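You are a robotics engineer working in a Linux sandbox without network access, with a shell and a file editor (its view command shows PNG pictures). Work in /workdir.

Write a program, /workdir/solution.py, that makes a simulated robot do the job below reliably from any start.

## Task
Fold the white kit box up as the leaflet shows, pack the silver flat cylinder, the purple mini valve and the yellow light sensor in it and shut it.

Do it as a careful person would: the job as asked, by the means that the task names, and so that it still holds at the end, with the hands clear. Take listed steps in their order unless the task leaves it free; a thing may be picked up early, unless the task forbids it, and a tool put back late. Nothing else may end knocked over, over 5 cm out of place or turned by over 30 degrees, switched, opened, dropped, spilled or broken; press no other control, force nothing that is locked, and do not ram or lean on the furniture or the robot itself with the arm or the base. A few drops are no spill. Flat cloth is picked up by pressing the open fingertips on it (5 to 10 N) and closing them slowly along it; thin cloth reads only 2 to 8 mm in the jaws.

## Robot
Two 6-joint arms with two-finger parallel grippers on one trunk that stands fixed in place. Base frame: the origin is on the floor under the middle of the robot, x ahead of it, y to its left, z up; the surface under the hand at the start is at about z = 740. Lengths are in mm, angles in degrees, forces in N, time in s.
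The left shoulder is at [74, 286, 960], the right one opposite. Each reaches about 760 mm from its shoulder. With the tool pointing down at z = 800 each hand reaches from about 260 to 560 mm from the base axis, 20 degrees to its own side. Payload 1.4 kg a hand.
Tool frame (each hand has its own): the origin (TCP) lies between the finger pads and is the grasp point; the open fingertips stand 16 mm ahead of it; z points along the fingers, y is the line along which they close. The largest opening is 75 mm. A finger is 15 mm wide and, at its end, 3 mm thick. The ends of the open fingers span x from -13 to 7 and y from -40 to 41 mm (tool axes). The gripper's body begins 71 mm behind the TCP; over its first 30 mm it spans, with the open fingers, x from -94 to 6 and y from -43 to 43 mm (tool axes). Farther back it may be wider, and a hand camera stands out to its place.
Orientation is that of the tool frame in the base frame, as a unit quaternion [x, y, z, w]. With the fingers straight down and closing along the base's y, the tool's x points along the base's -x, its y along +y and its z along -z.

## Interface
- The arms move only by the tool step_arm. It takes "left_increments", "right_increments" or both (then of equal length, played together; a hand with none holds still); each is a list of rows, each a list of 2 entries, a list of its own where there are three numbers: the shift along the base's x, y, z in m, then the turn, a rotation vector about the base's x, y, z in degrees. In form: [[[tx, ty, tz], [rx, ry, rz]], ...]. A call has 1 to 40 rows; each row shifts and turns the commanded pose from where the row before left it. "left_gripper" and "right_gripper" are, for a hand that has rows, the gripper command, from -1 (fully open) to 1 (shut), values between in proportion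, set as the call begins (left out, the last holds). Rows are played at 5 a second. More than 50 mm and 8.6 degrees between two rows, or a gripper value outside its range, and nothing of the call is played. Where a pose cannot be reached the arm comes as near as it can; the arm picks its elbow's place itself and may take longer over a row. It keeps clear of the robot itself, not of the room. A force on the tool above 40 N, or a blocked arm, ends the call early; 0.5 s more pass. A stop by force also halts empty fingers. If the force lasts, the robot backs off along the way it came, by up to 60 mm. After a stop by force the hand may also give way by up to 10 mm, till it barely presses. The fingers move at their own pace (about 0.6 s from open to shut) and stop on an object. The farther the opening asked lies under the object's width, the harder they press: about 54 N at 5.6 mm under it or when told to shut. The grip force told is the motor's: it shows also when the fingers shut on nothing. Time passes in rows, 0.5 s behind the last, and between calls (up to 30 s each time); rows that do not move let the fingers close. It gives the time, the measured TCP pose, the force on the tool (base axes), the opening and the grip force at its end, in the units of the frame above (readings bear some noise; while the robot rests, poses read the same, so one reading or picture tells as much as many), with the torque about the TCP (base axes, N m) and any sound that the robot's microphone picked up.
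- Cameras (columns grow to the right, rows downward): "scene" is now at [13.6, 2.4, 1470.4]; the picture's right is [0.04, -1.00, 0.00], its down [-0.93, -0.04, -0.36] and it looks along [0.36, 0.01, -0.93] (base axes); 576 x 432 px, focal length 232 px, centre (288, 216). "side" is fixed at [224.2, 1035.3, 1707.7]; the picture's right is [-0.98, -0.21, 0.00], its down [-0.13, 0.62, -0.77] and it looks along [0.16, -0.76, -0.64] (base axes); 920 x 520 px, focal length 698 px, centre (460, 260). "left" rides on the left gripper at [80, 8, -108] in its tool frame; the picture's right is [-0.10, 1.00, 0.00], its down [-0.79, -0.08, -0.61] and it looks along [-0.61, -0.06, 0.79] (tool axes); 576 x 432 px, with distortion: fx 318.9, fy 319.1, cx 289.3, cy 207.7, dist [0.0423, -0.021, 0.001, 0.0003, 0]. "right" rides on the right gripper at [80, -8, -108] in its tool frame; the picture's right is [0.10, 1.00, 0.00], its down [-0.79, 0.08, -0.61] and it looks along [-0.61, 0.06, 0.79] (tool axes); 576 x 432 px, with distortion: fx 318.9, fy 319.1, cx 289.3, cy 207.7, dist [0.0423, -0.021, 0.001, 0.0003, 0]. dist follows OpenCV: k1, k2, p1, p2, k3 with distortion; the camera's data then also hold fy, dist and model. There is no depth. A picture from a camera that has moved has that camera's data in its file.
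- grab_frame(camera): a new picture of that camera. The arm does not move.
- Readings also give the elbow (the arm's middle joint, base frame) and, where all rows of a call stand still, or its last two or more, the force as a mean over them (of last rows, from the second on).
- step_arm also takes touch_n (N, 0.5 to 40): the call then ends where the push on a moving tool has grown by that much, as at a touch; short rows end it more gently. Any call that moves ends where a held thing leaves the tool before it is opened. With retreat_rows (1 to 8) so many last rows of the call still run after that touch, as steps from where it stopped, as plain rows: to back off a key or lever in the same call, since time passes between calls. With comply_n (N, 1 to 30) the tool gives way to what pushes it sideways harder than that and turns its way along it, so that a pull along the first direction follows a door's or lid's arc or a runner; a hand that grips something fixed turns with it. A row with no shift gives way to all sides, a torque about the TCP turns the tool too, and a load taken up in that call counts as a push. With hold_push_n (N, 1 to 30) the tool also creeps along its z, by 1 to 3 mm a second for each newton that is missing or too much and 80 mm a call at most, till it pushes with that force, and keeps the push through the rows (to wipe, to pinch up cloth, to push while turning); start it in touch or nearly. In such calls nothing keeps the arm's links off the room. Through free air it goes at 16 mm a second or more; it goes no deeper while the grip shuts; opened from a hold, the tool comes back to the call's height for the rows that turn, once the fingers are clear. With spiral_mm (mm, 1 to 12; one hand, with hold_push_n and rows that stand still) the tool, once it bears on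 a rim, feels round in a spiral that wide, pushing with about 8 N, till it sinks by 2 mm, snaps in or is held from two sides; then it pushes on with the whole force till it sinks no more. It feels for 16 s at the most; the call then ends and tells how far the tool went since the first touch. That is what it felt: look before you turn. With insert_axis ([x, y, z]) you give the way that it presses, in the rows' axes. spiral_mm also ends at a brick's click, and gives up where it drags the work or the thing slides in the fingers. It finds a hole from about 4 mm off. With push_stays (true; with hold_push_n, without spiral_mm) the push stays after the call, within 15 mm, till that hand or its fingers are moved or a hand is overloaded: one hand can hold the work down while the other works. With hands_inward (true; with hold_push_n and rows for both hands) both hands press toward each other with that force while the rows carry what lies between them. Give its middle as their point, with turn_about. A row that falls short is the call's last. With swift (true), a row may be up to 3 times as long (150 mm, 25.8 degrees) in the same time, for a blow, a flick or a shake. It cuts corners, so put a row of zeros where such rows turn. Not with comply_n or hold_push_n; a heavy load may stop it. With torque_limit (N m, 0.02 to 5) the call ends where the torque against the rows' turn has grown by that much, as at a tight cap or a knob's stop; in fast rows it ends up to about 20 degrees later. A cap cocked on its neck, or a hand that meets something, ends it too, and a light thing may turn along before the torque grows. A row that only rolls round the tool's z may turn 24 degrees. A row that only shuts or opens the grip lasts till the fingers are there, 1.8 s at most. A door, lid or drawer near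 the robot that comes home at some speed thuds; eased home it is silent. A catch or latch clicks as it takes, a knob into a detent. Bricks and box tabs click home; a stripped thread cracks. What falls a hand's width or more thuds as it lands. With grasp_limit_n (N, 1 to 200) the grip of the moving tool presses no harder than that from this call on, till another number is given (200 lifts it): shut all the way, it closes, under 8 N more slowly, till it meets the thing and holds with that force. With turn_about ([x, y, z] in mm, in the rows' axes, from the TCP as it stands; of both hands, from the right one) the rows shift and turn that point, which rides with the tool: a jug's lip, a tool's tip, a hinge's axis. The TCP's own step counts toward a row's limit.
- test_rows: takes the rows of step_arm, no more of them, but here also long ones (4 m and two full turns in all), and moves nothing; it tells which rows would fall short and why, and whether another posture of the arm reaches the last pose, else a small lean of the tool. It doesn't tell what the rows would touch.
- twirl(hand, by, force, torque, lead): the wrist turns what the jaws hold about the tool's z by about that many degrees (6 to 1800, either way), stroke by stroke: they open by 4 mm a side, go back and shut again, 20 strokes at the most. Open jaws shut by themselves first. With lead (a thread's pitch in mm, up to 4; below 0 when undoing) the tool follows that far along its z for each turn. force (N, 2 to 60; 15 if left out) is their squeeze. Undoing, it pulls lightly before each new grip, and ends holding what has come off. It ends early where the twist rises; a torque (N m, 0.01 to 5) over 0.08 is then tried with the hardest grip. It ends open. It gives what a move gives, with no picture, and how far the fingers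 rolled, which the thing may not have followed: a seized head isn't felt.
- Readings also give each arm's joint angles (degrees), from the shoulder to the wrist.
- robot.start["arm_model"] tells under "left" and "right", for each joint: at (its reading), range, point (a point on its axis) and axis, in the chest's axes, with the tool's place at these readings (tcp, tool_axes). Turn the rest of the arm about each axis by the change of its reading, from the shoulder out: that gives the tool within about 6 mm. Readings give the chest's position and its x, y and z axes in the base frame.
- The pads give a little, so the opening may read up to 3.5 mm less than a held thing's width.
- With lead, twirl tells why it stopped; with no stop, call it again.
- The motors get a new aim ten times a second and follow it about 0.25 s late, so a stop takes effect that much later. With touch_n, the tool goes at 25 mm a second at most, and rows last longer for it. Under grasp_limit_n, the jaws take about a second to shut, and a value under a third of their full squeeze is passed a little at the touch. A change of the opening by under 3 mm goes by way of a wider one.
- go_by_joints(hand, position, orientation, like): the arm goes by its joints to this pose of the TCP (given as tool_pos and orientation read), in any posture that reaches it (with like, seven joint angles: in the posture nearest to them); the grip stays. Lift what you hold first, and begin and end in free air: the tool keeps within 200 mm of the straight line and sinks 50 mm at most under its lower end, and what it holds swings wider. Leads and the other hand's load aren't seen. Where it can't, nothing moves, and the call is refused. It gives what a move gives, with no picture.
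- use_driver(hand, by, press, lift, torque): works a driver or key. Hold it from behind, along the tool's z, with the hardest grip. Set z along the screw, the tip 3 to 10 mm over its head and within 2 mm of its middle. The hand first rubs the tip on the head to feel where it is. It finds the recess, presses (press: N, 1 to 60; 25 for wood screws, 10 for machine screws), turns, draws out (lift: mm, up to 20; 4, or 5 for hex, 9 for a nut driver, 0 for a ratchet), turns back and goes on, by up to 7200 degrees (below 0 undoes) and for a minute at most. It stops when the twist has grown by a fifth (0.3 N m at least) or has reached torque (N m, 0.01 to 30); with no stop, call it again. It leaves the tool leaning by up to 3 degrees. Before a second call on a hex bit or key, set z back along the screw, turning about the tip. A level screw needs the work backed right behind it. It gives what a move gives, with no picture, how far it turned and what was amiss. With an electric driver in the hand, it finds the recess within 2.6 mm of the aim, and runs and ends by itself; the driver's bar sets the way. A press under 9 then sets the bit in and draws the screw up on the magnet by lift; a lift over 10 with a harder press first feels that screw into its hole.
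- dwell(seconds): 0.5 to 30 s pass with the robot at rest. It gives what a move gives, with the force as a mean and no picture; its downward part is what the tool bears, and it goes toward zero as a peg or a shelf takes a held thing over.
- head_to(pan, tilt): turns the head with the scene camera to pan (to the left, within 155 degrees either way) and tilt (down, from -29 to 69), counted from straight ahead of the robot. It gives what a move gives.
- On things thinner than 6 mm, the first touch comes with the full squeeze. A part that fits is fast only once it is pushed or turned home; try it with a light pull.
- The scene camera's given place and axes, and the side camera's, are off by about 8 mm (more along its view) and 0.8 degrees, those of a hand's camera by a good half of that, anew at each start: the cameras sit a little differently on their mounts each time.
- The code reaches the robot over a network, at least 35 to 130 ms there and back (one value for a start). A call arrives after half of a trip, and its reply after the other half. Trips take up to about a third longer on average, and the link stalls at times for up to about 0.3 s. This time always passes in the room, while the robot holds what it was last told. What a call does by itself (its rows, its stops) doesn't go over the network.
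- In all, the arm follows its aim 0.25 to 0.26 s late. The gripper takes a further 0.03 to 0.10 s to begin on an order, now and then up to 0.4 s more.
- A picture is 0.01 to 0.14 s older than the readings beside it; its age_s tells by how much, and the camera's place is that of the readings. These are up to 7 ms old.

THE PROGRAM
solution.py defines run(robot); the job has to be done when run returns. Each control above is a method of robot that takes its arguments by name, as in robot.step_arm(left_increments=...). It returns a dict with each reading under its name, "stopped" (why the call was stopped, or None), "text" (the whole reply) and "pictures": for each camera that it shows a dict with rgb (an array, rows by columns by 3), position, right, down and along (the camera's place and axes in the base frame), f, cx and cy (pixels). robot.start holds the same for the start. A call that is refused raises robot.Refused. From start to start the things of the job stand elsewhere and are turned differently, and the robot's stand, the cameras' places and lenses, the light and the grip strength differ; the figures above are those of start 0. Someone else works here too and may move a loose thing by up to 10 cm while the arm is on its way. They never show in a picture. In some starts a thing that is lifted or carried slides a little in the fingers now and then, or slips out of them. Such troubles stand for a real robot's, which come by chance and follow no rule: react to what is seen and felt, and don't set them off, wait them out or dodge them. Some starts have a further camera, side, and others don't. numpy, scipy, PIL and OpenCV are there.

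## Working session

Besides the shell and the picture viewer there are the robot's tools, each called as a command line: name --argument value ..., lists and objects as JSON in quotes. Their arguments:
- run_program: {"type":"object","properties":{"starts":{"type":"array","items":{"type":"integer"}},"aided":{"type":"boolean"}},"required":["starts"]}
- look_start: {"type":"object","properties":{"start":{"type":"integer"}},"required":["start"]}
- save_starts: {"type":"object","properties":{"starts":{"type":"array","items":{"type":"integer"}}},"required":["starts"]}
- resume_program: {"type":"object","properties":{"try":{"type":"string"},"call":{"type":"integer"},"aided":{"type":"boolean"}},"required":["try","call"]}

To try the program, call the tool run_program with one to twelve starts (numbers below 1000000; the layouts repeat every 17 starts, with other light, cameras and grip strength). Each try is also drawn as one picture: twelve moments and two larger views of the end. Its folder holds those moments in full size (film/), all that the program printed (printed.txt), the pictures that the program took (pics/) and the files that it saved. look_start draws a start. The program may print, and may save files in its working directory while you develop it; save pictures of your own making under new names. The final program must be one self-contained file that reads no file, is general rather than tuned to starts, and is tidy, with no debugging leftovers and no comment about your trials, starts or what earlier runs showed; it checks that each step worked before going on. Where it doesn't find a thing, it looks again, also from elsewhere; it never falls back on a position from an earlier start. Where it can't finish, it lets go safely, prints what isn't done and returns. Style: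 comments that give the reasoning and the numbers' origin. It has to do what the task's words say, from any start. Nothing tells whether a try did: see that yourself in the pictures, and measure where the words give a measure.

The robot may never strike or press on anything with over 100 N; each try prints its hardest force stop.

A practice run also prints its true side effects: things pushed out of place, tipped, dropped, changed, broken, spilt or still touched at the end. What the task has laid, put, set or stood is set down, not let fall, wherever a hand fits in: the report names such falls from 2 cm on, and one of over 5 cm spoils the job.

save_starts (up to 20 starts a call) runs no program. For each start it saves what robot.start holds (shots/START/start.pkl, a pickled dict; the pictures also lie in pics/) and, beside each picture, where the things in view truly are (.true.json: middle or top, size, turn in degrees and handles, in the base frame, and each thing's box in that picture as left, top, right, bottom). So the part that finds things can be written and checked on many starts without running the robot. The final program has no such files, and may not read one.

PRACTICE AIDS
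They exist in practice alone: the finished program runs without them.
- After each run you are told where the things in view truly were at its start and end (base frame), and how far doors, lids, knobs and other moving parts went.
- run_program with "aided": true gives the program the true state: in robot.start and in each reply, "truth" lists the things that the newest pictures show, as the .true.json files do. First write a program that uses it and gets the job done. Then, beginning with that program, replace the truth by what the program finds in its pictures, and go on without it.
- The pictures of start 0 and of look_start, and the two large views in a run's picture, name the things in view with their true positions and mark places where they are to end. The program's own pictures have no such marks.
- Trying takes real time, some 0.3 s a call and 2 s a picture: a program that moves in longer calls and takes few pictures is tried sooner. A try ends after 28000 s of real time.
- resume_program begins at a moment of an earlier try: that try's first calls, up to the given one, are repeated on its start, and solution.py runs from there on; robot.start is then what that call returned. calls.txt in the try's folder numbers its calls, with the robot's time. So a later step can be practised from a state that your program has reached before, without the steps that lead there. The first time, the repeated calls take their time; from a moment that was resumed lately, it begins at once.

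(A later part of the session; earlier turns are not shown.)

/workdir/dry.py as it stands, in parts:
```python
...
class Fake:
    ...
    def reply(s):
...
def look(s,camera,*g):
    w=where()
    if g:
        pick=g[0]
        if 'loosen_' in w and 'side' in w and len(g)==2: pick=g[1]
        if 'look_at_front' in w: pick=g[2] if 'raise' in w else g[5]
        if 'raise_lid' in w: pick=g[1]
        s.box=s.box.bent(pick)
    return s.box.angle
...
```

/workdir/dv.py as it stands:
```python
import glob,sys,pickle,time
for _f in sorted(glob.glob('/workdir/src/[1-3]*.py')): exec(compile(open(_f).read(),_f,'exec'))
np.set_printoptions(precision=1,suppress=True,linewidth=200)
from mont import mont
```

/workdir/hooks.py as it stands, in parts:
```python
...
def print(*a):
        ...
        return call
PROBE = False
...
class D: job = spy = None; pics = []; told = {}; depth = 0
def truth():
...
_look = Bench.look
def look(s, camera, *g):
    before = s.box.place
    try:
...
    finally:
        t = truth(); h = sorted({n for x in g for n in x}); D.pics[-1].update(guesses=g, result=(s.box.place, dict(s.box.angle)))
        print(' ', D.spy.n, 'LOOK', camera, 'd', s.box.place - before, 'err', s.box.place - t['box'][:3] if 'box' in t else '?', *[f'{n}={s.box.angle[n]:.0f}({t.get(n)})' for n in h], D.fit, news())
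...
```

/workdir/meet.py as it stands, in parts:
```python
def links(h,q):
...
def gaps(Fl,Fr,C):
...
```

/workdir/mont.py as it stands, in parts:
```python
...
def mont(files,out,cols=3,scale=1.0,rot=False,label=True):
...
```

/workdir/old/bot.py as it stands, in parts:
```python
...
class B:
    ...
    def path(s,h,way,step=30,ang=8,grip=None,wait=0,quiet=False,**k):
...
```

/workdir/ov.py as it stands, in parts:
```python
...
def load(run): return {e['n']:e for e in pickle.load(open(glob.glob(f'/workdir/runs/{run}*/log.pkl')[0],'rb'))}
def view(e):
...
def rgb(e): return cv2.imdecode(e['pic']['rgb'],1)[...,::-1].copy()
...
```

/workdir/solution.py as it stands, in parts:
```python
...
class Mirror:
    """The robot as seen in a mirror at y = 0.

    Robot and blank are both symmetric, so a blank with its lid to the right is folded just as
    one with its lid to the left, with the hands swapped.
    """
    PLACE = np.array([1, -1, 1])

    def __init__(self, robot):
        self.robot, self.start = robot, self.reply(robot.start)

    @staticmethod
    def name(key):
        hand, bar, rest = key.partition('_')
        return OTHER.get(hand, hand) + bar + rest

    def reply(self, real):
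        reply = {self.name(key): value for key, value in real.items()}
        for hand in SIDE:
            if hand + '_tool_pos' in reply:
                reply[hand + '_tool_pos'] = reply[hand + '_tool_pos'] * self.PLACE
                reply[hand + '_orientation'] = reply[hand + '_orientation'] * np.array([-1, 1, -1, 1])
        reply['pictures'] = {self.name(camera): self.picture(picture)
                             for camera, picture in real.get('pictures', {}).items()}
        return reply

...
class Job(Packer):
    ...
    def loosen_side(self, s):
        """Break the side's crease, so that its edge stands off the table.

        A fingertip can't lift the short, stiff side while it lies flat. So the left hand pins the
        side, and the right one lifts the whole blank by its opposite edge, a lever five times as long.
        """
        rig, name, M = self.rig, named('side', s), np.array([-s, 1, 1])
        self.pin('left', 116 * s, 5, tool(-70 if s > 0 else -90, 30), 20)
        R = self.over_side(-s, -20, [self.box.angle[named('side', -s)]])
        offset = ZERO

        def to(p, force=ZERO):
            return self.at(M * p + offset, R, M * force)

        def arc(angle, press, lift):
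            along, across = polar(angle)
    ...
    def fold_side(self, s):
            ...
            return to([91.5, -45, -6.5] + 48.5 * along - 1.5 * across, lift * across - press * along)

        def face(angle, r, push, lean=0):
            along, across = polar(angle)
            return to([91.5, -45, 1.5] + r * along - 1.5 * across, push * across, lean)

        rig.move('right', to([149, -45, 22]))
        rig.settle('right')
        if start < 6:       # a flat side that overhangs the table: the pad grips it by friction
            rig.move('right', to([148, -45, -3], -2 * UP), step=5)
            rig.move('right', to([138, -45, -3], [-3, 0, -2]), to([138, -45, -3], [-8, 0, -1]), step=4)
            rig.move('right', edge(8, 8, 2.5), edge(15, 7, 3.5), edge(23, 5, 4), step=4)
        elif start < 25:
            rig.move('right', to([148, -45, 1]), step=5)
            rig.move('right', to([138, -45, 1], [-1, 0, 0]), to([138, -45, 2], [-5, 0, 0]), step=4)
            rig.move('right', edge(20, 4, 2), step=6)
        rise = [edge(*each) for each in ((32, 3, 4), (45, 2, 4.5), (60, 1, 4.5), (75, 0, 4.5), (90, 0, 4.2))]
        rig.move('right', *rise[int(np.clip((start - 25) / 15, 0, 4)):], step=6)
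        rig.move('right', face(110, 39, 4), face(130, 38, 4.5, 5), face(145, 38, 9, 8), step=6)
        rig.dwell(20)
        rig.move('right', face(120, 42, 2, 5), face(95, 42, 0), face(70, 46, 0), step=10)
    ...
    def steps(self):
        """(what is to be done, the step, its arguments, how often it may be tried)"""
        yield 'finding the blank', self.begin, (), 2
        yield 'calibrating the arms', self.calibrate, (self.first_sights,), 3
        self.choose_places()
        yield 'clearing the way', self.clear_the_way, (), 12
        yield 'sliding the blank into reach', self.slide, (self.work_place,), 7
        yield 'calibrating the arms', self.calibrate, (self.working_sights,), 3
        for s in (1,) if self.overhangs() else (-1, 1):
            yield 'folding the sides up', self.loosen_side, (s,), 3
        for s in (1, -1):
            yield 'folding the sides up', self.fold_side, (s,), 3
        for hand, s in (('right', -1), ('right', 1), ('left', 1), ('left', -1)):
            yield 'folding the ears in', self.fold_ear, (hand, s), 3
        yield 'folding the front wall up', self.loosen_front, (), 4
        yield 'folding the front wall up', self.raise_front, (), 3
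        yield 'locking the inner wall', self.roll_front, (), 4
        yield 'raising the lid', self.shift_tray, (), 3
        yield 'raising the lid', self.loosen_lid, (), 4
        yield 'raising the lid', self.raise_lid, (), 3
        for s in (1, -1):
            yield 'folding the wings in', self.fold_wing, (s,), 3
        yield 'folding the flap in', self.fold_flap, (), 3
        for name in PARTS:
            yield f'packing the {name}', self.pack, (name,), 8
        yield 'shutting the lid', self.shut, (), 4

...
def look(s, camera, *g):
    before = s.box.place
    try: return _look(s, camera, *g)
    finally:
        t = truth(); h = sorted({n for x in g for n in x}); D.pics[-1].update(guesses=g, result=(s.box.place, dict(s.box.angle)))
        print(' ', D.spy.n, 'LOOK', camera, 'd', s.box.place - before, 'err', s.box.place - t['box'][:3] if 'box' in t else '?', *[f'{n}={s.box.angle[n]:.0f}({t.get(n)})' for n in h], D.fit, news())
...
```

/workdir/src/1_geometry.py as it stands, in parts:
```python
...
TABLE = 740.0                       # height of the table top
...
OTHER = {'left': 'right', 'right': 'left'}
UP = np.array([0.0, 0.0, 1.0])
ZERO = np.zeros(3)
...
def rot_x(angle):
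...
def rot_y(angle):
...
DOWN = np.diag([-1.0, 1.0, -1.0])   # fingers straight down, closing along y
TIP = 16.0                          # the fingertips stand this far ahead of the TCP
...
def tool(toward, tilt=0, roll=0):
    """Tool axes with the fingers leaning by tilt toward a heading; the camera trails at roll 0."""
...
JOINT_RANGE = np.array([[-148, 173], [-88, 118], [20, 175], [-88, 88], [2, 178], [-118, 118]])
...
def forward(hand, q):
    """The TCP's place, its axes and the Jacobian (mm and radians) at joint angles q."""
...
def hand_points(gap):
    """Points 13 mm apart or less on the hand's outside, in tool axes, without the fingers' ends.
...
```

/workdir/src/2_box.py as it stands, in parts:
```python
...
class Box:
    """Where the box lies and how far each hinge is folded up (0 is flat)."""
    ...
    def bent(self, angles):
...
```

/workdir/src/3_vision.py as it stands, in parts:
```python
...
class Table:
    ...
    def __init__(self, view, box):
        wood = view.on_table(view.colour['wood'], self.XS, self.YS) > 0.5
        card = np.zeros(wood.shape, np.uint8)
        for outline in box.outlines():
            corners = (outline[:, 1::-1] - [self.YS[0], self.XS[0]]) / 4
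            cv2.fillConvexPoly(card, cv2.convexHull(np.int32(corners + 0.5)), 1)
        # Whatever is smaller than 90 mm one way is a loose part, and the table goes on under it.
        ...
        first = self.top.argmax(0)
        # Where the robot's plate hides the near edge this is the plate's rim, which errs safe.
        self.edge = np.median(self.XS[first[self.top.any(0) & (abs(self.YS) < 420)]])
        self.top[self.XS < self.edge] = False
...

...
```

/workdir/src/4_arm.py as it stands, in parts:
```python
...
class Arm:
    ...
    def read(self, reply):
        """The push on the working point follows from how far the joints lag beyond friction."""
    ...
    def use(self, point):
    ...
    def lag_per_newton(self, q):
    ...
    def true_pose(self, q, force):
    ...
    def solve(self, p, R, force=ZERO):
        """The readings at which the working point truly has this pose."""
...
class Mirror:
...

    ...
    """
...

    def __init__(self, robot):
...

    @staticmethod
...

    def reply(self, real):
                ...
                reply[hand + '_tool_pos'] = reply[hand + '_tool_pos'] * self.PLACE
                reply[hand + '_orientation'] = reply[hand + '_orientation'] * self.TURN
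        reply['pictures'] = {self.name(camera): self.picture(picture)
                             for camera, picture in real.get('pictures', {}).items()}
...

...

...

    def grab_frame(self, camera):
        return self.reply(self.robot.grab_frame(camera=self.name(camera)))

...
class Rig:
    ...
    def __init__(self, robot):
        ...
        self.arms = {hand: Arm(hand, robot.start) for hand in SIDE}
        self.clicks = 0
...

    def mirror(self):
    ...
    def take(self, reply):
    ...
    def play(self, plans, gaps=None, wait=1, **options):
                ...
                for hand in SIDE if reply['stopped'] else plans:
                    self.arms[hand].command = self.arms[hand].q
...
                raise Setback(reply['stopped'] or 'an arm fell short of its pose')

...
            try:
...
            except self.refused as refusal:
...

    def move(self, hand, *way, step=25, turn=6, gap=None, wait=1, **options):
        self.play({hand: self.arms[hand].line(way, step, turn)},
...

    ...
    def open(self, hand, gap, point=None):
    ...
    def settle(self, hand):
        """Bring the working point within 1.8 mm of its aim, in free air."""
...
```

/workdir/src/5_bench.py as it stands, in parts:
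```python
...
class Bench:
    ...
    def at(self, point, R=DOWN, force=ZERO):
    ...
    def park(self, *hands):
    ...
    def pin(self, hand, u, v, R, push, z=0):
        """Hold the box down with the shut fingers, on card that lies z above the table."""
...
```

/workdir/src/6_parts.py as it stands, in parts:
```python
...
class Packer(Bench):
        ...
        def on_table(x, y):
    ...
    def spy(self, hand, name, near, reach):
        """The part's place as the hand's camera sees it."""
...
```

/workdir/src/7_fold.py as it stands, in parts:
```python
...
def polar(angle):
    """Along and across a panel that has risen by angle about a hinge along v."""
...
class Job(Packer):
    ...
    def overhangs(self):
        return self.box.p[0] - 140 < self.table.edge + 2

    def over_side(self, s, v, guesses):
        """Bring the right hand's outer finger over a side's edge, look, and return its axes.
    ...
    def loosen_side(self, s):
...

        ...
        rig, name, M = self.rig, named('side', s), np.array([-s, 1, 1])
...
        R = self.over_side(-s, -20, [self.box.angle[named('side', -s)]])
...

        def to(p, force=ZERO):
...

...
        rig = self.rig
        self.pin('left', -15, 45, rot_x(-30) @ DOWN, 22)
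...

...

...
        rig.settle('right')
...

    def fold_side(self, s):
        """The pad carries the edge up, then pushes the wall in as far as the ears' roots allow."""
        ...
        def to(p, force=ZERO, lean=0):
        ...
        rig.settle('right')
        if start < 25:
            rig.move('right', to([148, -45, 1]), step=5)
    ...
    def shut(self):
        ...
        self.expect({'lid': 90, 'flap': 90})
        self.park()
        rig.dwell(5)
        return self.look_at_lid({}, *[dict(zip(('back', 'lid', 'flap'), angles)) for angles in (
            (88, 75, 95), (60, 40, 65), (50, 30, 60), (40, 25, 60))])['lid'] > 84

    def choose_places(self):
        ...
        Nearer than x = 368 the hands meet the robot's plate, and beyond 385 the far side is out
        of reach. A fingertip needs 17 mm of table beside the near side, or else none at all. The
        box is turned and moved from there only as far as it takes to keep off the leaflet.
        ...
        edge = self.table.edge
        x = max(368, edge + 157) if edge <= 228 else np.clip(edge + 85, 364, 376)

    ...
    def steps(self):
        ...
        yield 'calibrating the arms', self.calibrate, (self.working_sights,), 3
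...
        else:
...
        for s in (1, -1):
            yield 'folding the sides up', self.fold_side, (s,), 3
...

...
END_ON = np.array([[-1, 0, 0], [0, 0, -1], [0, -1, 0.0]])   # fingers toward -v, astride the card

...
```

```bash
cd /workdir; grep -h "pin:" runs/061_start9/log.txt runs/055_start9/log.txt | grep "F\[[-0-9 ]* -[12][0-9]\]" | cut -c1-150; cat dry.py
```

```text
 158 loosen_side/pin:1470 l[-114 6 4] e[2 1 1] F[-1 1 -19] g0 box=(364,-69,4,1)
 180 loosen_side/pin:1470 l[115 6 6] e[-1 1 3] F[-1 1 -19] g0 box=(364,-70,4,1)
 202 fold_side/pin:1503 l[-15 46 4] e[0 1 1] F[0 1 -21] g0 
 236 fold_ear/pin:1545 l[-29 103 4] e[1 -3 1] F[0 1 -13] g0 
 302 fold_ear/pin:1545 r[-33 -105 4] e[-3 1 1] F[1 0 -15] g0 box=(365,-72,3,1)
 136 loosen_side/pin:1465 l[-114 10 4] e[2 5 1] F[0 0 -21] g0 PLATE 27 left hand would fall short: row 7, 8, 9 (row 7: the arm would meet the robot's 
 155 loosen_side/pin:1465 l[115 9 5] e[-1 4 2] F[0 0 -21] g0 
 181 fold_side/pin:1498 l[-12 46 4] e[3 1 1] F[-1 0 -23] g0 
 224 fold_ear/pin:1540 l[-30 107 4] e[0 1 1] F[0 -1 -17] g0 
 271 fold_ear/pin:1540 r[-30 -106 3] e[0 0 0] F[0 -1 -13] g0 box=(366,-75,1,1)
"""dry run on a perfect robot: python3 dry.py START [x y yaw [x y yaw]] ; margins per step"""
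import glob,sys,pickle,inspect,traceback,os
for _f in sorted(glob.glob('/workdir/src/[1-9]*.py')): exec(compile(open(_f).read(),_f,'exec'))
RV=rotation; exec(open('/workdir/meet.py').read()); CAP=np.load('/workdir/v/caps.npy')
np.set_printoptions(precision=1,suppress=True,linewidth=200)
ST=int(sys.argv[1]); ARG=list(map(float,sys.argv[2:])); V=os.environ.get('V')
start=pickle.load(open(f'shots/{ST}/start.pkl','rb'))
e=pickle.load(open(f'runs/054_start{ST if os.path.exists(f"runs/054_start{ST}") else 0}/log.pkl','rb'))[0][0]
T={t['name']:t for t in e['reply']['truth']}; k=T['white kit box']; tr=Box(*k['centre'][:2],k['yaw']); v=View(e['reply']['pictures']['scene'])
f=v.fit(tr,(12,8,5,3),[8,8,10,.8,.8,.8]); Q=tr.R@f.box.R.T; v.p,v.R=tr.p+Q@(v.p-f.box.p),Q@v.R; TB=Table(v,tr)
WHERE={n:np.r_[T[n]['centre'][:2],T[n]['yaw']] for n in PARTS}
if abs(k['yaw'])>90:
    tr=Box(tr.p[0],-tr.p[1],wrap(180-k['yaw'])); TB.far=np.roll(TB.far[::-1],1); TB.inland=np.roll(TB.inland[:,::-1],1,1); WHERE={n:p*[1,-1,-1] for n,p in WHERE.items()}
LIM=dict(joint=3,arms=12,plate=28,leaf=26,table=4)
class Fake:
    Refused=KeyError
    def __init__(s): s.start=start; s.t=0; s.gap={h:75 for h in SIDE}; s.n=0
    def reply(s):
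        r=dict(stopped=None,text='heard: click' if job.box and job.box.angle['inner']>80 else ''); s.n+=1
        for h,a in job.rig.arms.items():
            q=a.goal; p,R,_=forward(h,q); r.update({h+'_tool_pos':p,h+'_orientation':Rotation.from_matrix(R).as_quat(),h+'_joint angles':np.insert(q,2,0),h+'_finger_gap':s.gap[h]})
        return r
    def dwell(s,seconds): s.t+=seconds; return s.reply()
    def head_to(s,**k): return s.reply()
    def step_arm(s,**k):
        for h in SIDE:
            if h+'_gripper' in k: s.gap[h]=max((1-k[h+'_gripper'])*37.5,{45:25,12:9,25:9}.get(k.get('grasp_limit_n'),0))
        s.t+=len(k.get('left_increments') or k['right_increments'])*.2+.7; return s.reply()
F=Fake(); job=Job(F); REC={h:[] for h in SIDE}; M={}; HIT={}
_lead=Arm.lead
def lead(s,q,force): c=_lead(s,q,force); REC[s.hand].append((q,force,c)); return c
Arm.lead=lead
def where():
    f=inspect.currentframe().f_back; n=[]
    while f:
        if f.f_code.co_name in dir(Job) and f.f_code.co_name!='attempt': n.append(f'{f.f_code.co_name}:{f.f_lineno}')
        f=f.f_back
    return '/'.join(n[::-1][:2])
_play=Rig.play; LAST={}
def play(s,plans,gaps_=None,*a,**k):
    g0=dict(F.gap); _play(s,plans,gaps_,*a,**k); w=where()
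    def note(key,val,x=''):
        if val<M.get(key,(999,))[0]: M[key]=(val,w+str(x))
    for i in range(max(map(len,REC.values()))):
        for h in SIDE:
            if REC[h]: LAST[h]=REC[h][min(i,len(REC[h])-1)]
            elif h not in LAST: LAST[h]=(s.arms[h].q,ZERO,s.arms[h].q)
        note('arms',gaps(*[links(h,LAST[h][2]) for h in SIDE],CAP).min())
        for h in plans:
            q,force,c=LAST[h]; note('joint',min((c-JOINT_RANGE[:,0]).min(),(JOINT_RANGE[:,1]-c).min()))
            H=hand_points(round(F.gap[h] if i>2 else g0[h])); p,R,_=forward(h,c); P=H@R.T+p
            d=np.hypot(np.hypot(np.maximum(P[:,0]-160,0),np.maximum(abs(P[:,2]-841)-25,0)),np.maximum(abs(P[:,1])-435,0)); note('plate',d.min(),H[d.argmin()].astype(int))
            p,R=s.arms[h].true_pose(q,force); P=H@R.T+p
            d=np.interp(P[:,1],TB.YS,TB.far)+.45*(P[:,2]-TABLE)-P[:,0]; note('leaf',d.min(),job.box and job.box.local(P[d.argmin()]).round()); note('table',P[:,2].min()-TABLE)
            if job.box:
                if not force.any(): P=np.vstack([P]+[p+R@[x,y*(F.gap[h]/2+1),z] for x in(-4,5) for y in(-1,1) for z in(4,15)]*('travel' in w or 'park' in w))
                for name,Rp,pp,(nn,o) in zip(NAMES,*job.box.frames(),HULLS):
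                    X=(P-pp)@Rp
                    if ((abs(X[:,2])<5)&((X[:,:2]@nn.T-o).max(1)<2)).any(): HIT.setdefault(h[0]+':'+name.replace(' ',''),w)
    for h in SIDE: REC[h].clear()
    if V: print('   ',w,*[f'{h[0]}{np.round(job.box.local(s.arms[h].aim[0]) if job.box else 0)} z{np.round(job.box.R.T@s.arms[h].aim[1][:,2]*10) if job.box else 0} q{np.round(s.arms[h].goal)}' for h in plans])
Rig.play=play
def begin(s): s.park(); s.box,s.table=tr,TB; return True
Job.begin=begin; Bench.find_box=lambda s:s.park(); Bench.scene=lambda s,*a:None
def calibrate(s,poses):
    for h in ('right','left'):
        P=poses(h); print('   sights',h,len(P))
        for p in P: s.travel(h,p,75,70)
        s.park(h)
    return True
Bench.calibrate=calibrate
def look(s,camera,*g):
    w=where()
    if g:
        pick=g[0]
        if 'loosen_side' in w and len(g)==2: pick=g[1]
        if 'look_at_front' in w: pick=g[2] if 'raise' in w else g[5]
        if 'raise_lid' in w: pick=g[1]
        s.box=s.box.bent(pick)
    return s.box.angle
Bench.look=look
Packer.locate=lambda s,name,view=None:(s.park(),WHERE[name])[1]; Packer.spy=lambda s,h,name,near,reach:WHERE[name]
_put=Packer.put
def put(s,p,R,h): n=s.held[1]; WHERE[n]=np.r_[p[:2],heading(R[:,0])]; print('   put',n,WHERE[n],'tilt',s.held[2]); _put(s,p,R,h)
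Packer.put=put
_pull=Packer.drag
def pull(s,h,n,p): _pull(s,h,n,p); WHERE[n]=np.r_[s.rig.arms[h].aim[0][:2],p[2]]; print('   pulled',n,WHERE[n])
Packer.drag=pull
_choose=Job.choose_places
def choose(s):
    t=time.time(); _choose(s)
    if ARG: s.work_place=np.array(ARG[:3])
    if ARG[3:]: s.lid_place=np.array(ARG[3:6])
    print('places',s.work_place,s.lid_place,'edge',TB.edge,'far',TB.far.min(),'box',s.box.place,{n[:3]:p for n,p in WHERE.items()},round(time.time()-t,1))
Job.choose_places=choose
import time
if __name__=='__main__':
 for what,step,args,tries in job.steps():
    for _ in range(tries):
        try: ok=step(*args)
        except Setback as e: ok=True; print('SETBACK',e,[f'{x.name}:{x.lineno}' for x in traceback.extract_tb(e.__traceback__)[1:3]]); [REC[h].clear() for h in SIDE]; job.let_go()
        if ok: break
    else: print('never done')
    print(f'{step.__name__}{args if step.__name__!="calibrate" else ""}'[:26].ljust(26),*[f'{k} {v:.0f}'+(f'!({w})' if v<LIM[k] else '') for k,(v,w) in M.items() if v<LIM[k]+25 or k=='joint'],*[f'{k}({w})' for k,w in HIT.items()]); M.clear(); HIT.clear()
 job.let_go(); print('time',round(F.t),'calls',F.n)
```

```bash
cd /workdir; python3 - <<'E'
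import re
def sub(f,a,b,n=1):
    s=open(f).read(); assert s.count(a)>=1,(f,a); open(f,'w').write(s.replace(a,b) if n==0 else s.replace(a,b,n))
f='src/4_arm.py'
sub(f,'''    def grab_frame(self, camera):
        return self.reply(self.robot.grab''','''    def go_by_joints(self, hand, position, orientation, like):
        return self.reply(self.robot.go_by_joints(
            hand=OTHER[hand], position=(position * self.PLACE).tolist(),
            orientation=(orientation * self.TURN).tolist(), like=like))

    def grab_frame(self, camera):
        return self.reply(self.robot.grab''')
sub(f,"    PLACE = np.array([1, -1, 1])\n","    PLACE, TURN = np.array([1, -1, 1]), np.array([-1, 1, -1, 1])\n")
sub(f,"* np.array([-1, 1, -1, 1])\n        reply['pic","* self.TURN\n        reply['pic")
sub(f,"        self.clicks = 0\n","        self.clicks = 0\n        self.adrift = set()     # hands whose commanded pose is only roughly known\n")
sub(f,'''                    self.arms[hand].command = self.arms[hand].q
''','''                    self.arms[hand].command = self.arms[hand].q
                    self.adrift.add(hand)
''')
sub(f,'''    def move(self, hand, *way''','''    def anchor(self):
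        """Rows only add to the commanded pose; a move by the joints, in free air, sets it anew."""
        while self.adrift:
            arm = self.arms[self.adrift.pop()]
            p, R, _ = forward(arm.hand, arm.command)
            try:
                self.take(self.robot.go_by_joints(hand=arm.hand, position=p.tolist(),
                                                  orientation=Rotation.from_matrix(R).as_quat().tolist(),
                                                  like=np.insert(arm.command, 2, 0).tolist()))
            except self.refused as refusal:
                print(f'The {arm.hand} arm may be some millimetres off: {refusal}.')

    def move(self, hand, *way''')
f='src/7_fold.py'
sub(f,"        self.park()\n\n    def attempt","        self.park()\n        rig.anchor()\n\n    def attempt")
sub(f,"self.pin('left', 116 * s, 5, tool(-70 if s > 0 else -90, 30), 20)","self.pin('left', 107 * s, 5, tool(-70 if s > 0 else -90, 30), 16)")
sub(f,'''        if start < 6:       # a flat side that overhangs the table: the pad grips it by friction
            rig.move('right', to([148, -45, -3], -2 * UP), step=5)
            rig.move('right', to([138, -45, -3], [-3, 0, -2]), to([138, -45, -3], [-8, 0, -1]), step=4)
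            rig.move('right', edge(8, 8, 2.5), edge(15, 7, 3.5), edge(23, 5, 4), step=4)
        elif start < 25:''','''        if start < 25:''')
sub(f,'''    def fold_side(self, s):''','''    def loosen_overhang(self):
        """Where the near side overhangs the table, a slanting pad gets under its edge."""
        rig = self.rig
        self.pin('left', -15, 45, rot_x(-30) @ DOWN, 22)
        self.over_side(-1, -45, [self.box.angle['side-']])
        rig.arms['right'].use([2, 37.5, TIP - 13])
        R = rot_y(-LEAN) @ tool(90, TILT)

        def edge(angle, press, lift, short=0):
            along, across = (way * [-1, 1, 1] for way in polar(angle))
            return self.at([-91.5, -45, 0] + (48.5 + short) * along, R, lift * across - press * along)

        rig.move('right', self.at([-147, -45, 36], R), gap=75, wait=2)
        rig.settle('right')
        rig.move('right', edge(0, 0, 0, 10), step=6)
        rig.move('right', edge(0, 1, 0), edge(0, 6, 0), step=4)
        rig.move('right', edge(8, 6, 2), edge(16, 6, 3.5), edge(30, 5, 4), edge(45, 3, 4.5), step=4)
        rig.move('right', edge(30, 2, 2), edge(16, 0, 0), edge(16, 0, 0, 8), step=6)
        self.over_side(-1, -45, (0, 14))
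        return self.box.angle['side-'] > 6

    def fold_side(self, s):''')
sub(f,'''        for s in (1,) if self.overhangs() else (-1, 1):
            yield 'folding the sides up', self.loosen_side, (s,), 3
''','''        if self.overhangs():
            yield 'folding the sides up', self.loosen_overhang, (), 3
        else:
            yield 'folding the sides up', self.loosen_side, (-1,), 3
        yield 'folding the sides up', self.loosen_side, (1,), 3
''')
sub(f,"END_ON = ","import os; LEAN, TILT = float(os.environ.get('LEAN', 15)), float(os.environ.get('TILT', 20))\nEND_ON = ")
sub('dry.py',"if 'loosen_side' in w and","if 'loosen_' in w and 'side' in w and")
f='hooks.py'
sub(f,"PROBE = False\n","PROBE = False\nTRUST = True\n")
sub(f,'''    try: return _look(s, camera, *g)
    finally:''','''    try:
        if not TRUST or not g: return _look(s, camera, *g)
        D.spy.grab_frame(camera=OTHER.get(camera, camera) if isinstance(s.rig.robot, Mirror) else camera)
        true = {n: truth().get(n, D.told.get(n, g[0].get(n, 0))) for x in g for n in x}
        try: _look(s, camera, true)
        except Setback: pass
        s.box = s.box.bent(true); return s.box.angle
    finally:''')
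E
for L in 12 16 20; do for T in 10 20 35; do echo -n "$L $T "; LEAN=$L TILT=$T python3 dry.py 11 | grep "^loosen_overhang"; done; done; python3 dry.py 8 | head -12
```

```text
12 10 loosen_overhang()          joint 12 plate 15!(loosen_overhang:93[-105   67  -68]) table 8
12 20 loosen_overhang()          joint 12 plate 11!(loosen_overhang:93[-105   67  -68]) table 6
12 35 loosen_overhang()          joint 12 plate 7!(loosen_overhang:93[-105   67  -68]) table 4 r:side-(loosen_overhang:94)
16 10 loosen_overhang()          joint 12 plate 10!(loosen_overhang:93[-105   67  -68]) table 7
16 20 loosen_overhang()          joint 12 plate 5!(loosen_overhang:93[-105   67  -68]) table 5
16 35 loosen_overhang()          joint 12 plate 0!(loosen_overhang:93[-105   67  -68]) table 3!(loosen_overhang:94) r:side-(loosen_overhang:94)
20 10 loosen_overhang()          joint 12 plate 5!(loosen_overhang:93[-105   67  -68]) table 6
20 20 loosen_overhang()          joint 12 plate 0!(loosen_overhang:93[-105   67  -68]) table 5
20 35 loosen_overhang()          joint 10 plate 0!(loosen_overhang:91[-105   67  -56]) table 2!(loosen_overhang:94)
begin()                    joint 5
   sights right 4
   sights left 4
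calibrate                  joint 9
places [364. -65.   0.] [ 404 -103   16] edge 248.0 far 688.0 box [514.  21.  19.] {'pur': array([ 614., -292.,    3.]), 'yel': array([ 417., -302.,   24.]), 'sil': array([426., 498., 175.])} 0.0
   put yellow light sensor [ 420.  -360.   170.5] tilt 0
clear_the_way()            joint 9 table 24
slide(array([364., -65.,   joint 9 table 23
   sights right 8
   sights left 8
calibrate                  joint 9 plate 42
loosen_overhang()          joint 12 plate 0!(loosen_overhang:91[-105   67  -68]) table 6
```

```bash
cd /workdir; cat > /tmp/s.py <<'E'
import sys; sys.argv=['dry','8']; exec(open('/workdir/dry.py').read().split("if __name__")[0])
box=Box(362,-65,0); R_=job.rig.arms['right']; L_=job.rig.arms['left']; L_.use([2,0,TIP]); R_.use([2,37.5,TIP-11])
def cmd(a,p,R,f): q=a.solve(p,R,f); return q,q+a.lag_per_newton(q)@f
out=[]
for pin,lt in (((-15,45),-30),((-15,68),-35)):
  ql,cl=cmd(L_,*box.at([*pin,3],rot_x(lt)@DOWN,-22*UP))
  for lean,tilt,roll,v in product((-4,0,3,6,9),(-25,-20,-15,0,10,20,30,40),(-45,-30,-15,0,15,30,45),(-45,-65)):
    R=rot_y(-lean)@tool(90,tilt,roll); depth=-75*R[2,1]
    if depth<7: continue
    try:
        m=[]
        for p,f in (([-148,v,0],ZERO),([-147,v,30],ZERO),([-140,v,0],np.array([6,0,0.])),([-126,v,34],np.array([5,0,1.]))):
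            q,c=cmd(R_,*box.at(np.array(p,float),R,f)); H=hand_points(75); pp,RR,_=forward('right',c); P=H@RR.T+pp
            d=np.hypot(np.maximum(P[:,0]-160,0),np.maximum(abs(P[:,2]-841)-25,0)).min()
            pp,RR=R_.true_pose(q,f); P=H@RR.T+pp
            m.append((d,min((c-JOINT_RANGE[:,0]).min(),(JOINT_RANGE[:,1]-c).min()),gaps(links('left',cl),links('right',c),CAP).min(),P[:,2].min()-TABLE))
        m=np.min(m,0); out.append((min(m[0]-22,m[1]-3,(m[2]-10)/2,m[3]-5,depth-9),pin,lean,tilt,roll,v,round(depth),m.round()))
    except Setback: pass
for o in sorted(out,key=lambda o:-o[0])[:14]: print(round(o[0],1),*o[1:])
E
python3 /tmp/s.py
```

```text
-1.2 (-15, 68) 3 -15 15 -65 9 [21. 48. 39.  4.]
-1.2 (-15, 68) 3 -15 15 -45 9 [21. 46. 19.  4.]
-2.0 (-15, 45) 3 -15 15 -65 9 [21. 48.  6.  4.]
-3.4 (-15, 68) 3 -20 15 -65 10 [21. 43. 26.  2.]
-3.4 (-15, 68) 3 -20 15 -45 10 [21. 41.  8.  2.]
-3.5 (-15, 68) -4 -20 30 -65 8 [25. 40. 34.  2.]
-3.5 (-15, 68) -4 -20 30 -45 8 [25. 37. 14.  2.]
-4.4 (-15, 45) 6 0 15 -65 8 [18. 40. 52. 12.]
-4.4 (-15, 68) 6 0 15 -65 8 [18. 40. 84. 12.]
-4.5 (-15, 45) 6 0 15 -45 8 [18. 44. 33. 12.]
-4.5 (-15, 68) 6 0 15 -45 8 [18. 44. 65. 12.]
-4.5 (-15, 45) 6 0 0 -65 8 [18. 40. 45. 12.]
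-4.5 (-15, 68) 6 0 0 -65 8 [18. 40. 76. 12.]
-4.5 (-15, 68) 6 -20 15 -65 14 [17. 45. 29.  1.]
```

```bash
cd /workdir; cat > /tmp/e.py <<'E'
import sys; sys.path.insert(0,'/workdir')
from ov import *
L=load('061_start11'); ims=[]
print([(n,e['cam'],e['tag']) for n,e in L.items() if 100<n<140])
xs,ys=np.arange(180,400,1.),np.arange(-450,50,1.)
for n in [k for k,e in L.items() if e['cam']=='scene' and 115<k<125]+[138,188]:
    e=L[n]; v=view(e); im=np.uint8(np.dstack([v.on_table(rgb(e)[...,k],xs,ys) for k in range(3)]))
    for x in (260,280,300,320): im[int(x-180),:30]=(0,0,255)
    ims.append(im)
mont(ims,'v/a.png',3)
E
python3 /tmp/e.py
```

```text
[(101, 'right', 'calibrate:1080'), (105, 'left', 'calibrate:1080'), (107, 'left', 'calibrate:1080'), (109, 'left', 'calibrate:1080'), (111, 'left', 'calibrate:1080'), (113, 'left', 'calibrate:1080'), (115, 'left', 'calibrate:1080'), (117, 'left', 'calibrate:1080'), (119, 'left', 'calibrate:1080'), (122, 'scene', 'calibrate/scene:1093'), (130, 'scene', 'find_box/scene:1028'), (138, 'right', 'loosen_side/over_side:1471')]
```

View /workdir/v/a.png

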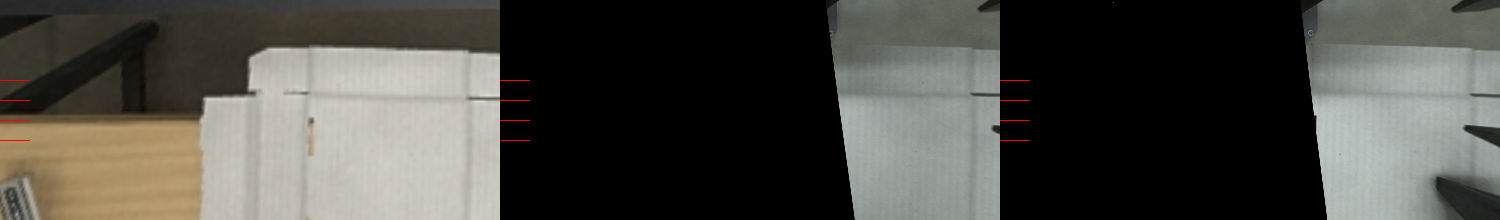

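```bash
cd /workdir; python3 - <<'E'
def sub(f,a,b,n=1):
    s=open(f).read(); assert s.count(a)>=1,(f,a); open(f,'w').write(s.replace(a,b) if n==0 else s.replace(a,b,n))
f='src/7_fold.py'
sub(f,"import os; LEAN, TILT = float(os.environ.get('LEAN', 15)), float(os.environ.get('TILT', 20))\n","")
sub(f,'''        rig.arms['right'].use([2, 37.5, TIP - 13])
        R = rot_y(-LEAN) @ tool(90, TILT)
''','''        # Wide open and leaning as far as the plate allows, the inner finger stays off the floor.
        rig.arms['right'].use([2, 37.5, TIP - 8])
        R = rot_y(-9) @ tool(90, 5)
''')
sub(f,"self.at([-147, -45, 36], R)","self.at([-148, -45, 30], R)")
sub(f,"edge(0, 0, 0, 10)","edge(0, 0, 0, 8)")
sub(f,"return self.box.p[0] - 140 < self.table.edge + 2","return self.box.p[0] - 140 < self.table.edge - 2")
sub(f,"x = max(368, edge + 157) if edge <= 228 else np.clip(edge + 85, 364, 376)","x = max(368, edge + 155) if edge <= 232 else min(edge + 126, 376)")
sub(f,"A fingertip needs 17 mm of table beside the near side, or else none at all.","A fingertip needs 15 mm of table beside the near side, or else none at all.")
f='src/3_vision.py'
sub(f,'''        # Where the robot's plate hides the near edge this is the plate's rim, which errs safe.
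        self.edge = np.median(self.XS[first[self.top.any(0) & (abs(self.YS) < 420)]])''','''        # The table's front face adds 7 mm of wood. Where the robot's plate hides the near edge,
        # this is the plate's rim, which errs safe.
        self.edge = np.median(self.XS[first[self.top.any(0) & (abs(self.YS) < 420)]]) + 7''')
sub('dry.py',"if 'loosen_' in w and 'side' in w and","if ('loosen_side' in w or 'overhang' in w) and")
E
python3 dry.py 8 | cut -c1-200| sed -n '5,40p'; ./build dev
```

```text
places [376 -65   0] [ 404 -103   16] edge 255.0 far 688.0 box [514.  21.  19.] {'pur': array([ 614., -292.,    3.]), 'yel': array([ 417., -302.,   24.]), 'sil': array([426., 498., 175.])} 0.0
   put yellow light sensor [ 420.  -360.   170.5] tilt 0
clear_the_way()            joint 9 table 24
slide(array([376, -65,   0 joint 9 table 23
   sights right 8
   sights left 8
calibrate                  joint 9
loosen_overhang()          joint 12 plate 21!(loosen_overhang:94[-105   67  -68]) table 14
loosen_side(1,)            joint 13 plate 22!(loosen_side:60[-105   58  -68]) table 18
fold_side(1,)              joint 14 table 17
fold_side(-1,)             joint 28 plate 22!(fold_side:119[-105   58  -68]) table 22
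fold_ear('right', -1)      joint 11 table 18
fold_ear('right', 1)       joint 27
fold_ear('left', 1)        joint 18 table 19 l:back(fold_ear:141/travel:67)
fold_ear('left', -1)       joint 12 plate 47
loosen_front()             joint 29 table 10
raise_front()              joint 32 table 23
roll_front()               joint 33 r:inner(roll_front:253) r:front(roll_front:261) r:top(roll_front:261)
shift_tray()               joint 31 table 20 l:base(shift_tray:289/travel:67) r:inner(shift_tray:297) r:front(shift_tray:297) r:top(shift_tray:297)
loosen_lid()               joint 30 plate 48 table 10
raise_lid()                joint 25 plate 38 table 27
fold_wing(1,)              joint 11 l:flap(fold_wing:399) l:lid(fold_wing:399)
fold_wing(-1,)             joint 16 plate 18!(fold_wing:397[-38 -37 -20]) l:flap(fold_wing:399) l:lid(fold_wing:399)
fold_flap()                joint 9 plate 39 l:flap(fold_flap:424) l:lid(fold_flap:424)
   put purple mini valve [446.3 -90.9 -74. ] tilt 20
pack('purple mini valve',) joint 9 table 20 r:base(pack:200/park:84)
   put yellow light sensor [ 404. -103.  -74.] tilt 0
pack('yellow light sensor' joint 8 table 24
   put silver flat cylinder [ 357.6 -100.7  106. ] tilt 10
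pack('silver flat cylinder joint 7 table 22
shut()                     arms 26 joint 7 plate 24!(shut:465/push_lid:451[ 102   24 -130]) table 18 l:lid(shut:465/push_lid:454) l:flap(shut:465/push_lid:454) l:wing+(shut:465/push_lid:454) r:flap(sh
time 1088 calls 335
```

run_program --starts '[9,11]' --aided true

```text
start 9: the program ran to its end; ended at 1334 s after 566 calls; force stops 1, the hardest at 40 N; side effects: none; picture: runs/062_start9/film.png
truly, at the start (base frame, mm): white kit box middle [349.0, -75.0, 741.0], turned 2.0 degrees; silver flat cylinder middle [301.0, 320.0, 749.0], turned -109.0 degrees; white kit box inside top [349.0, -74.0, 743.0], turned 2.0 degrees; purple mini valve middle [376.0, -560.0, 749.0], turned -61.0 degrees; yellow light sensor middle [538.0, -286.0, 749.0], turned 55.0 degrees; white kit box inner wall middle [354.0, -235.0, 741.0], turned to 0.0 degrees (shut 90.0, open 0.0); white kit box left back ear middle [230.0, 26.0, 741.0], turned to 0.0 degrees (shut 90.0, open 0.0); white kit box wall top middle [353.0, -209.0, 741.0], turned to -0.0 degrees (shut 90.0, open 0.0); white kit box front wall middle [352.0, -181.0, 741.0], turned to -0.0 degrees (shut 90.0, open 0.0); white kit box back wall middle [346.0, 30.0, 741.0], turned to -0.0 degrees (shut 90.0, open 0.0); white kit box left lid wing middle [237.0, 131.0, 741.0], turned to 0.0 degrees (shut 90.0, open 0.0); white kit box left side middle [233.0, -79.0, 741.0], turned to 0.0 degrees (shut 90.0, open 0.0); white kit box left front ear middle [237.0, -186.0, 741.0], turned to -0.0 degrees (shut 90.0, open 0.0); white kit box lid middle [343.0, 131.0, 741.0], turned to 0.0 degrees (shut 90.0, open 0.0); white kit box right front ear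 middle [468.0, -179.0, 741.0], turned to -0.0 degrees (shut 90.0, open 0.0); white kit box right back ear middle [461.0, 33.0, 741.0], turned to 0.0 degrees (shut 90.0, open 0.0)
truly, at the end (base frame, mm): white kit box middle [412.0, -98.0, 741.0], turned 16.0 degrees; silver flat cylinder middle [363.0, -90.0, 752.0], turned 105.0 degrees; white kit box inside top [411.0, -96.0, 743.0], turned 16.0 degrees; purple mini valve middle [451.0, -86.0, 752.0], turned 105.0 degrees; yellow light sensor middle [413.0, -93.0, 752.0], turned 101.0 degrees
truly, parts that move: white kit box inner wall turns from 90 (shut) to 0 (open) degrees: 0 at the start, -0.1 to 107 on the way, 98 at the end; white kit box left back ear turns from 90 (shut) to 0 (open) degrees: 0 at the start, -28.7 to 155.5 on the way, 90.9 at the end; white kit box wall top turns from 90 (shut) to 0 (open) degrees: -0 at the start, -0.1 to 97.6 on the way, 81 at the end; white kit box front wall turns from 90 (shut) to 0 (open) degrees: -0 at the start, -0.1 to 90.6 on the way, 89.5 at the end; white kit box back wall turns from 90 (shut) to 0 (open) degrees: -0 at the start, -0.9 to 70.5 on the way, 16.7 at the end; white kit box left lid wing turns from 90 (shut) to 0 (open) degrees: 0 at the start, 0 to 150.7 on the way, 89.7 at the end; white kit box left side turns from 90 (shut) to 0 (open) degrees: 0 at the start, 0 to 146.9 on the way, 88.8 at the end; white kit box left front ear turns from 90 (shut) to 0 (open) degrees: -0 at the start, -28.8 to 155.7 on the way, 89.6 at the end

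start 11: the program ran to its end; ended at 989 s after 425 calls; force stops 0; side effects: none; picture: runs/062_start11/film.png
truly, at the start (base frame, mm): white kit box middle [479.0, -99.0, 741.0], turned -136.0 degrees; silver flat cylinder middle [380.0, 427.0, 749.0], turned -16.0 degrees; white kit box inside top [480.0, -100.0, 743.0], turned -136.0 degrees; purple mini valve middle [409.0, -312.0, 749.0], turned -151.0 degrees; yellow light sensor middle [374.0, -413.0, 749.0], turned 142.0 degrees; white kit box inner wall middle [367.0, 16.0, 741.0], turned to 0.0 degrees (shut 90.0, open 0.0); white kit box wall top middle [386.0, -4.0, 741.0], turned to -0.0 degrees (shut 90.0, open 0.0); white kit box right side middle [396.0, -180.0, 741.0], turned to 0.0 degrees (shut 90.0, open 0.0); white kit box front wall middle [405.0, -23.0, 741.0], turned to -0.0 degrees (shut 90.0, open 0.0); white kit box right front ear middle [321.0, -103.0, 741.0], turned to -0.0 degrees (shut 90.0, open 0.0); white kit box left front ear middle [486.0, 59.0, 741.0], turned to -0.0 degrees (shut 90.0, open 0.0); white kit box right back ear middle [470.0, -255.0, 741.0], turned to 0.0 degrees (shut 90.0, open 0.0); white kit box back wall middle [553.0, -174.0, 741.0], turned to -0.0 degrees (shut 90.0, open 0.0); white kit box left side middle [561.0, -18.0, 741.0], turned to 0.0 degrees (shut 90.0, open 0.0); white kit box right lid wing middle [550.0, -322.0, 741.0], turned to 0.0 degrees (shut 90.0, open 0.0); white kit box lid middle [623.0, -246.0, 741.0], turned to 0.0 degrees (shut 90.0, open 0.0)
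truly, at the end (base frame, mm): white kit box middle [364.0, 63.0, 741.0], turned -177.0 degrees; silver flat cylinder middle [380.0, 427.0, 749.0], turned -16.0 degrees; white kit box inside top [364.0, 62.0, 743.0], turned -177.0 degrees; purple mini valve middle [412.0, -503.0, 749.0], turned 148.0 degrees; yellow light sensor middle [374.0, -413.0, 749.0], turned 142.0 degrees
truly, parts that move: white kit box inner wall turns from 90 (shut) to 0 (open) degrees: 0 at the start, 0 to 41.4 on the way, 32.4 at the end; white kit box wall top turns from 90 (shut) to 0 (open) degrees: -0 at the start, -0.1 to 148.4 on the way, 147.5 at the end; white kit box right side turns from 90 (shut) to 0 (open) degrees: 0 at the start, -0.2 to 148.7 on the way, 77.6 at the end; white kit box front wall turns from 90 (shut) to 0 (open) degrees: -0 at the start, -0.2 to 90.5 on the way, 11.4 at the end; white kit box right front ear turns from 90 (shut) to 0 (open) degrees: -0 at the start, -36.9 to 154.9 on the way, 93 at the end; white kit box left front ear turns from 90 (shut) to 0 (open) degrees: -0 at the start, -25 to 154 on the way, 92.9 at the end; white kit box right back ear turns from 90 (shut) to 0 (open) degrees: 0 at the start, -36.9 to 155.4 on the way, 91.2 at the end; white kit box back wall turns from 90 (shut) to 0 (open) degrees: -0 at the start, -0.5 to 10.6 on the way, 0.2 at the end
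```

```bash
cd /workdir; ./sm 062_start9 13; ./sm 062_start11 5
```

```text
== 062_start9
13 loosen_front@312 |322r  162/274 |333r front=11(11) 133/239
14 raise_front@333 |343r front=42(42) inner=1(1) top=44(44) 126/217
15 roll_front@343 click
16 shift_tray@359 |363r  115/164 |371r  90/135
17 loosen_lid@371 |379l  85/165 |390l lid=3(None) 68/143 FAILED
17 loosen_lid@390 |392l [1,-7,-2] 49/134 |402l lid=13(None) 75/137
18 raise_lid@402 |413s back=0(0) flap=1(1) lid=13(None) 244/434 FAILED
18 raise_lid@413 |424s back=26(26) flap=-20(-20) lid=26(None) 242/446
19 fold_wing[1]@424 |435s back=27(27) flap=-20(-20) lid=21(None) wing+=91(None) 230/447
20 fold_wing[-1]@435 |449s back=26(26) flap=-20(-20) lid=14(None) wing-=90(None) 213/462
21 fold_flap@449 |464s back=18(18) flap=52(None) lid=21(21) 194/456
22 pack[purple mini valve]@464 v467(-4,-2,1) v469(-3,-1,1) v490(0,-2,0)
23 pack[yellow light sensor]@490 s493(-8,-3,-4) s495(-7,-2,-1) s513(1,-4,-1)
24 pack[silver flat cylinder]@513 c516(6,1,11) c518(7,0,-1) c520(6,2,2) c538(-44,9,0) FAILED
24 pack[silver flat cylinder]@538
  Beginning the step anew: a pose is beyond the reach of the left arm.
24 pack[silver flat cylinder]@543 c544(132,223,-42) c546(238,180,-24) c549(301,216,-15) FAILED
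24 pack[silver flat cylinder]@549 c552(131,222,-42) c554(239,181,-24) c557(302,207,-15) FAILED
24 pack[silver flat cylinder]@557 c560(129,225,-42)
  Beginning the step anew: a pose is beyond the reach of the left arm.
24 pack[silver flat cylinder]@561 c562(129,225,-42)
  Beginning the step anew: a pose is beyond the reach of the left arm.
24 pack[silver flat cylinder]@563 c564(129,225,-42)
  Beginning the step anew: a pose is beyond the reach of the left arm.
24 pack[silver flat cylinder]@565 c566(129,225,-42)
  Beginning the step anew: a pose is beyond the reach of the left arm.
  Not done: packing the silver flat cylinder, and all that comes after it.
  END 566 {'box': (412, -98, 16, 1), 'cylinder': (363, -90, 105, 12), 'valve': (451, -86, 105, 12), 'sensor': (413, -93, 101, 12)}
== 062_start11
5 loosen_overhang@131 |137r [1,5,1]side-=0(0) 199/213 |148r side-=19(19) 206/207
6 loosen_side[1]@148 |158r [1,4,1]side-=19(19) 245/253 |172r [6,5,1]side+=10(10) 283/288
7 fold_side[1]@174 |180r [7,6,1]side+=10(10) 248/258 |193r [4,5,0]side+=53(53) 198/233 FAILED
7 fold_side[1]@193 |196r [6,6,0]side+=53(53) 193/222 |204r [3,4,1]side+=80(80) 168/184 FAILED
7 fold_side[1]@204 |207r [5,5,1]side+=80(80) 174/207 |218r [3,5,1]side+=86(86) 184/217
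8 fold_side[-1]@218 |221r side-=18(18) 186/200 |235r side-=89(89) 161/197
9 fold_ear[right, -1]@235 |247r front ear-=-18(-18) side-=89(89) 131/165 |260r [2,4,0]front ear-=91(91) side-=89(89) 177/221
10 fold_ear[right, 1]@260 |263r [2,4,0]front ear+=-11(-11) side+=86(86) 119/162 |275r front ear+=90(90) side+=87(87) 127/153
11 fold_ear[left, 1]@275 |286l back ear+=-11(-11) side+=87(87) 130/167 |297l back ear+=91(91) side+=87(87) 128/155
12 fold_ear[left, -1]@297 |300l back ear-=-18(-18) side-=89(89) 127/142 |312l [3,4,1]back ear-=91(91) side-=89(89) 166/227
13 loosen_front@312 |323r [3,4,0] 142/264 |334r [2,4,0]front=12(12) 104/216
14 raise_front@334 |344r front=41(41) inner=0(0) top=43(43) 68/199
15 roll_front@344
   350 roll_front:1699 r[-10 -81 24] e[0 4 4] F[0 -1 -14] g33 inner=41 NOTE ['stopped in row 4 (left hand): the held thing left the tool; the commanded pose is now the measured one']
  Beginning the step anew: stopped in row 4 (left hand): the held thing left the tool; the commanded pose is now the measured one.
15 roll_front@359 |383r front=24(24) inner=19(19) top=69(69) 101/193 FAILED
15 roll_front@383 |400r [5,4,1]front=12(12) inner=33(33) top=147(147) 150/326 FAILED
15 roll_front@400 |420r [6,4,0]front=11(11) inner=32(32) top=148(148) 147/306 FAILED
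  Not done: locking the inner wall, and all that comes after it.
  END 425 {'box': (364, -63, -3, 1), 'cylinder': (380, -427, -164, 9), 'valve': (412, 503, 32, 9), 'sensor': (374, 413, 38, 9)}
```

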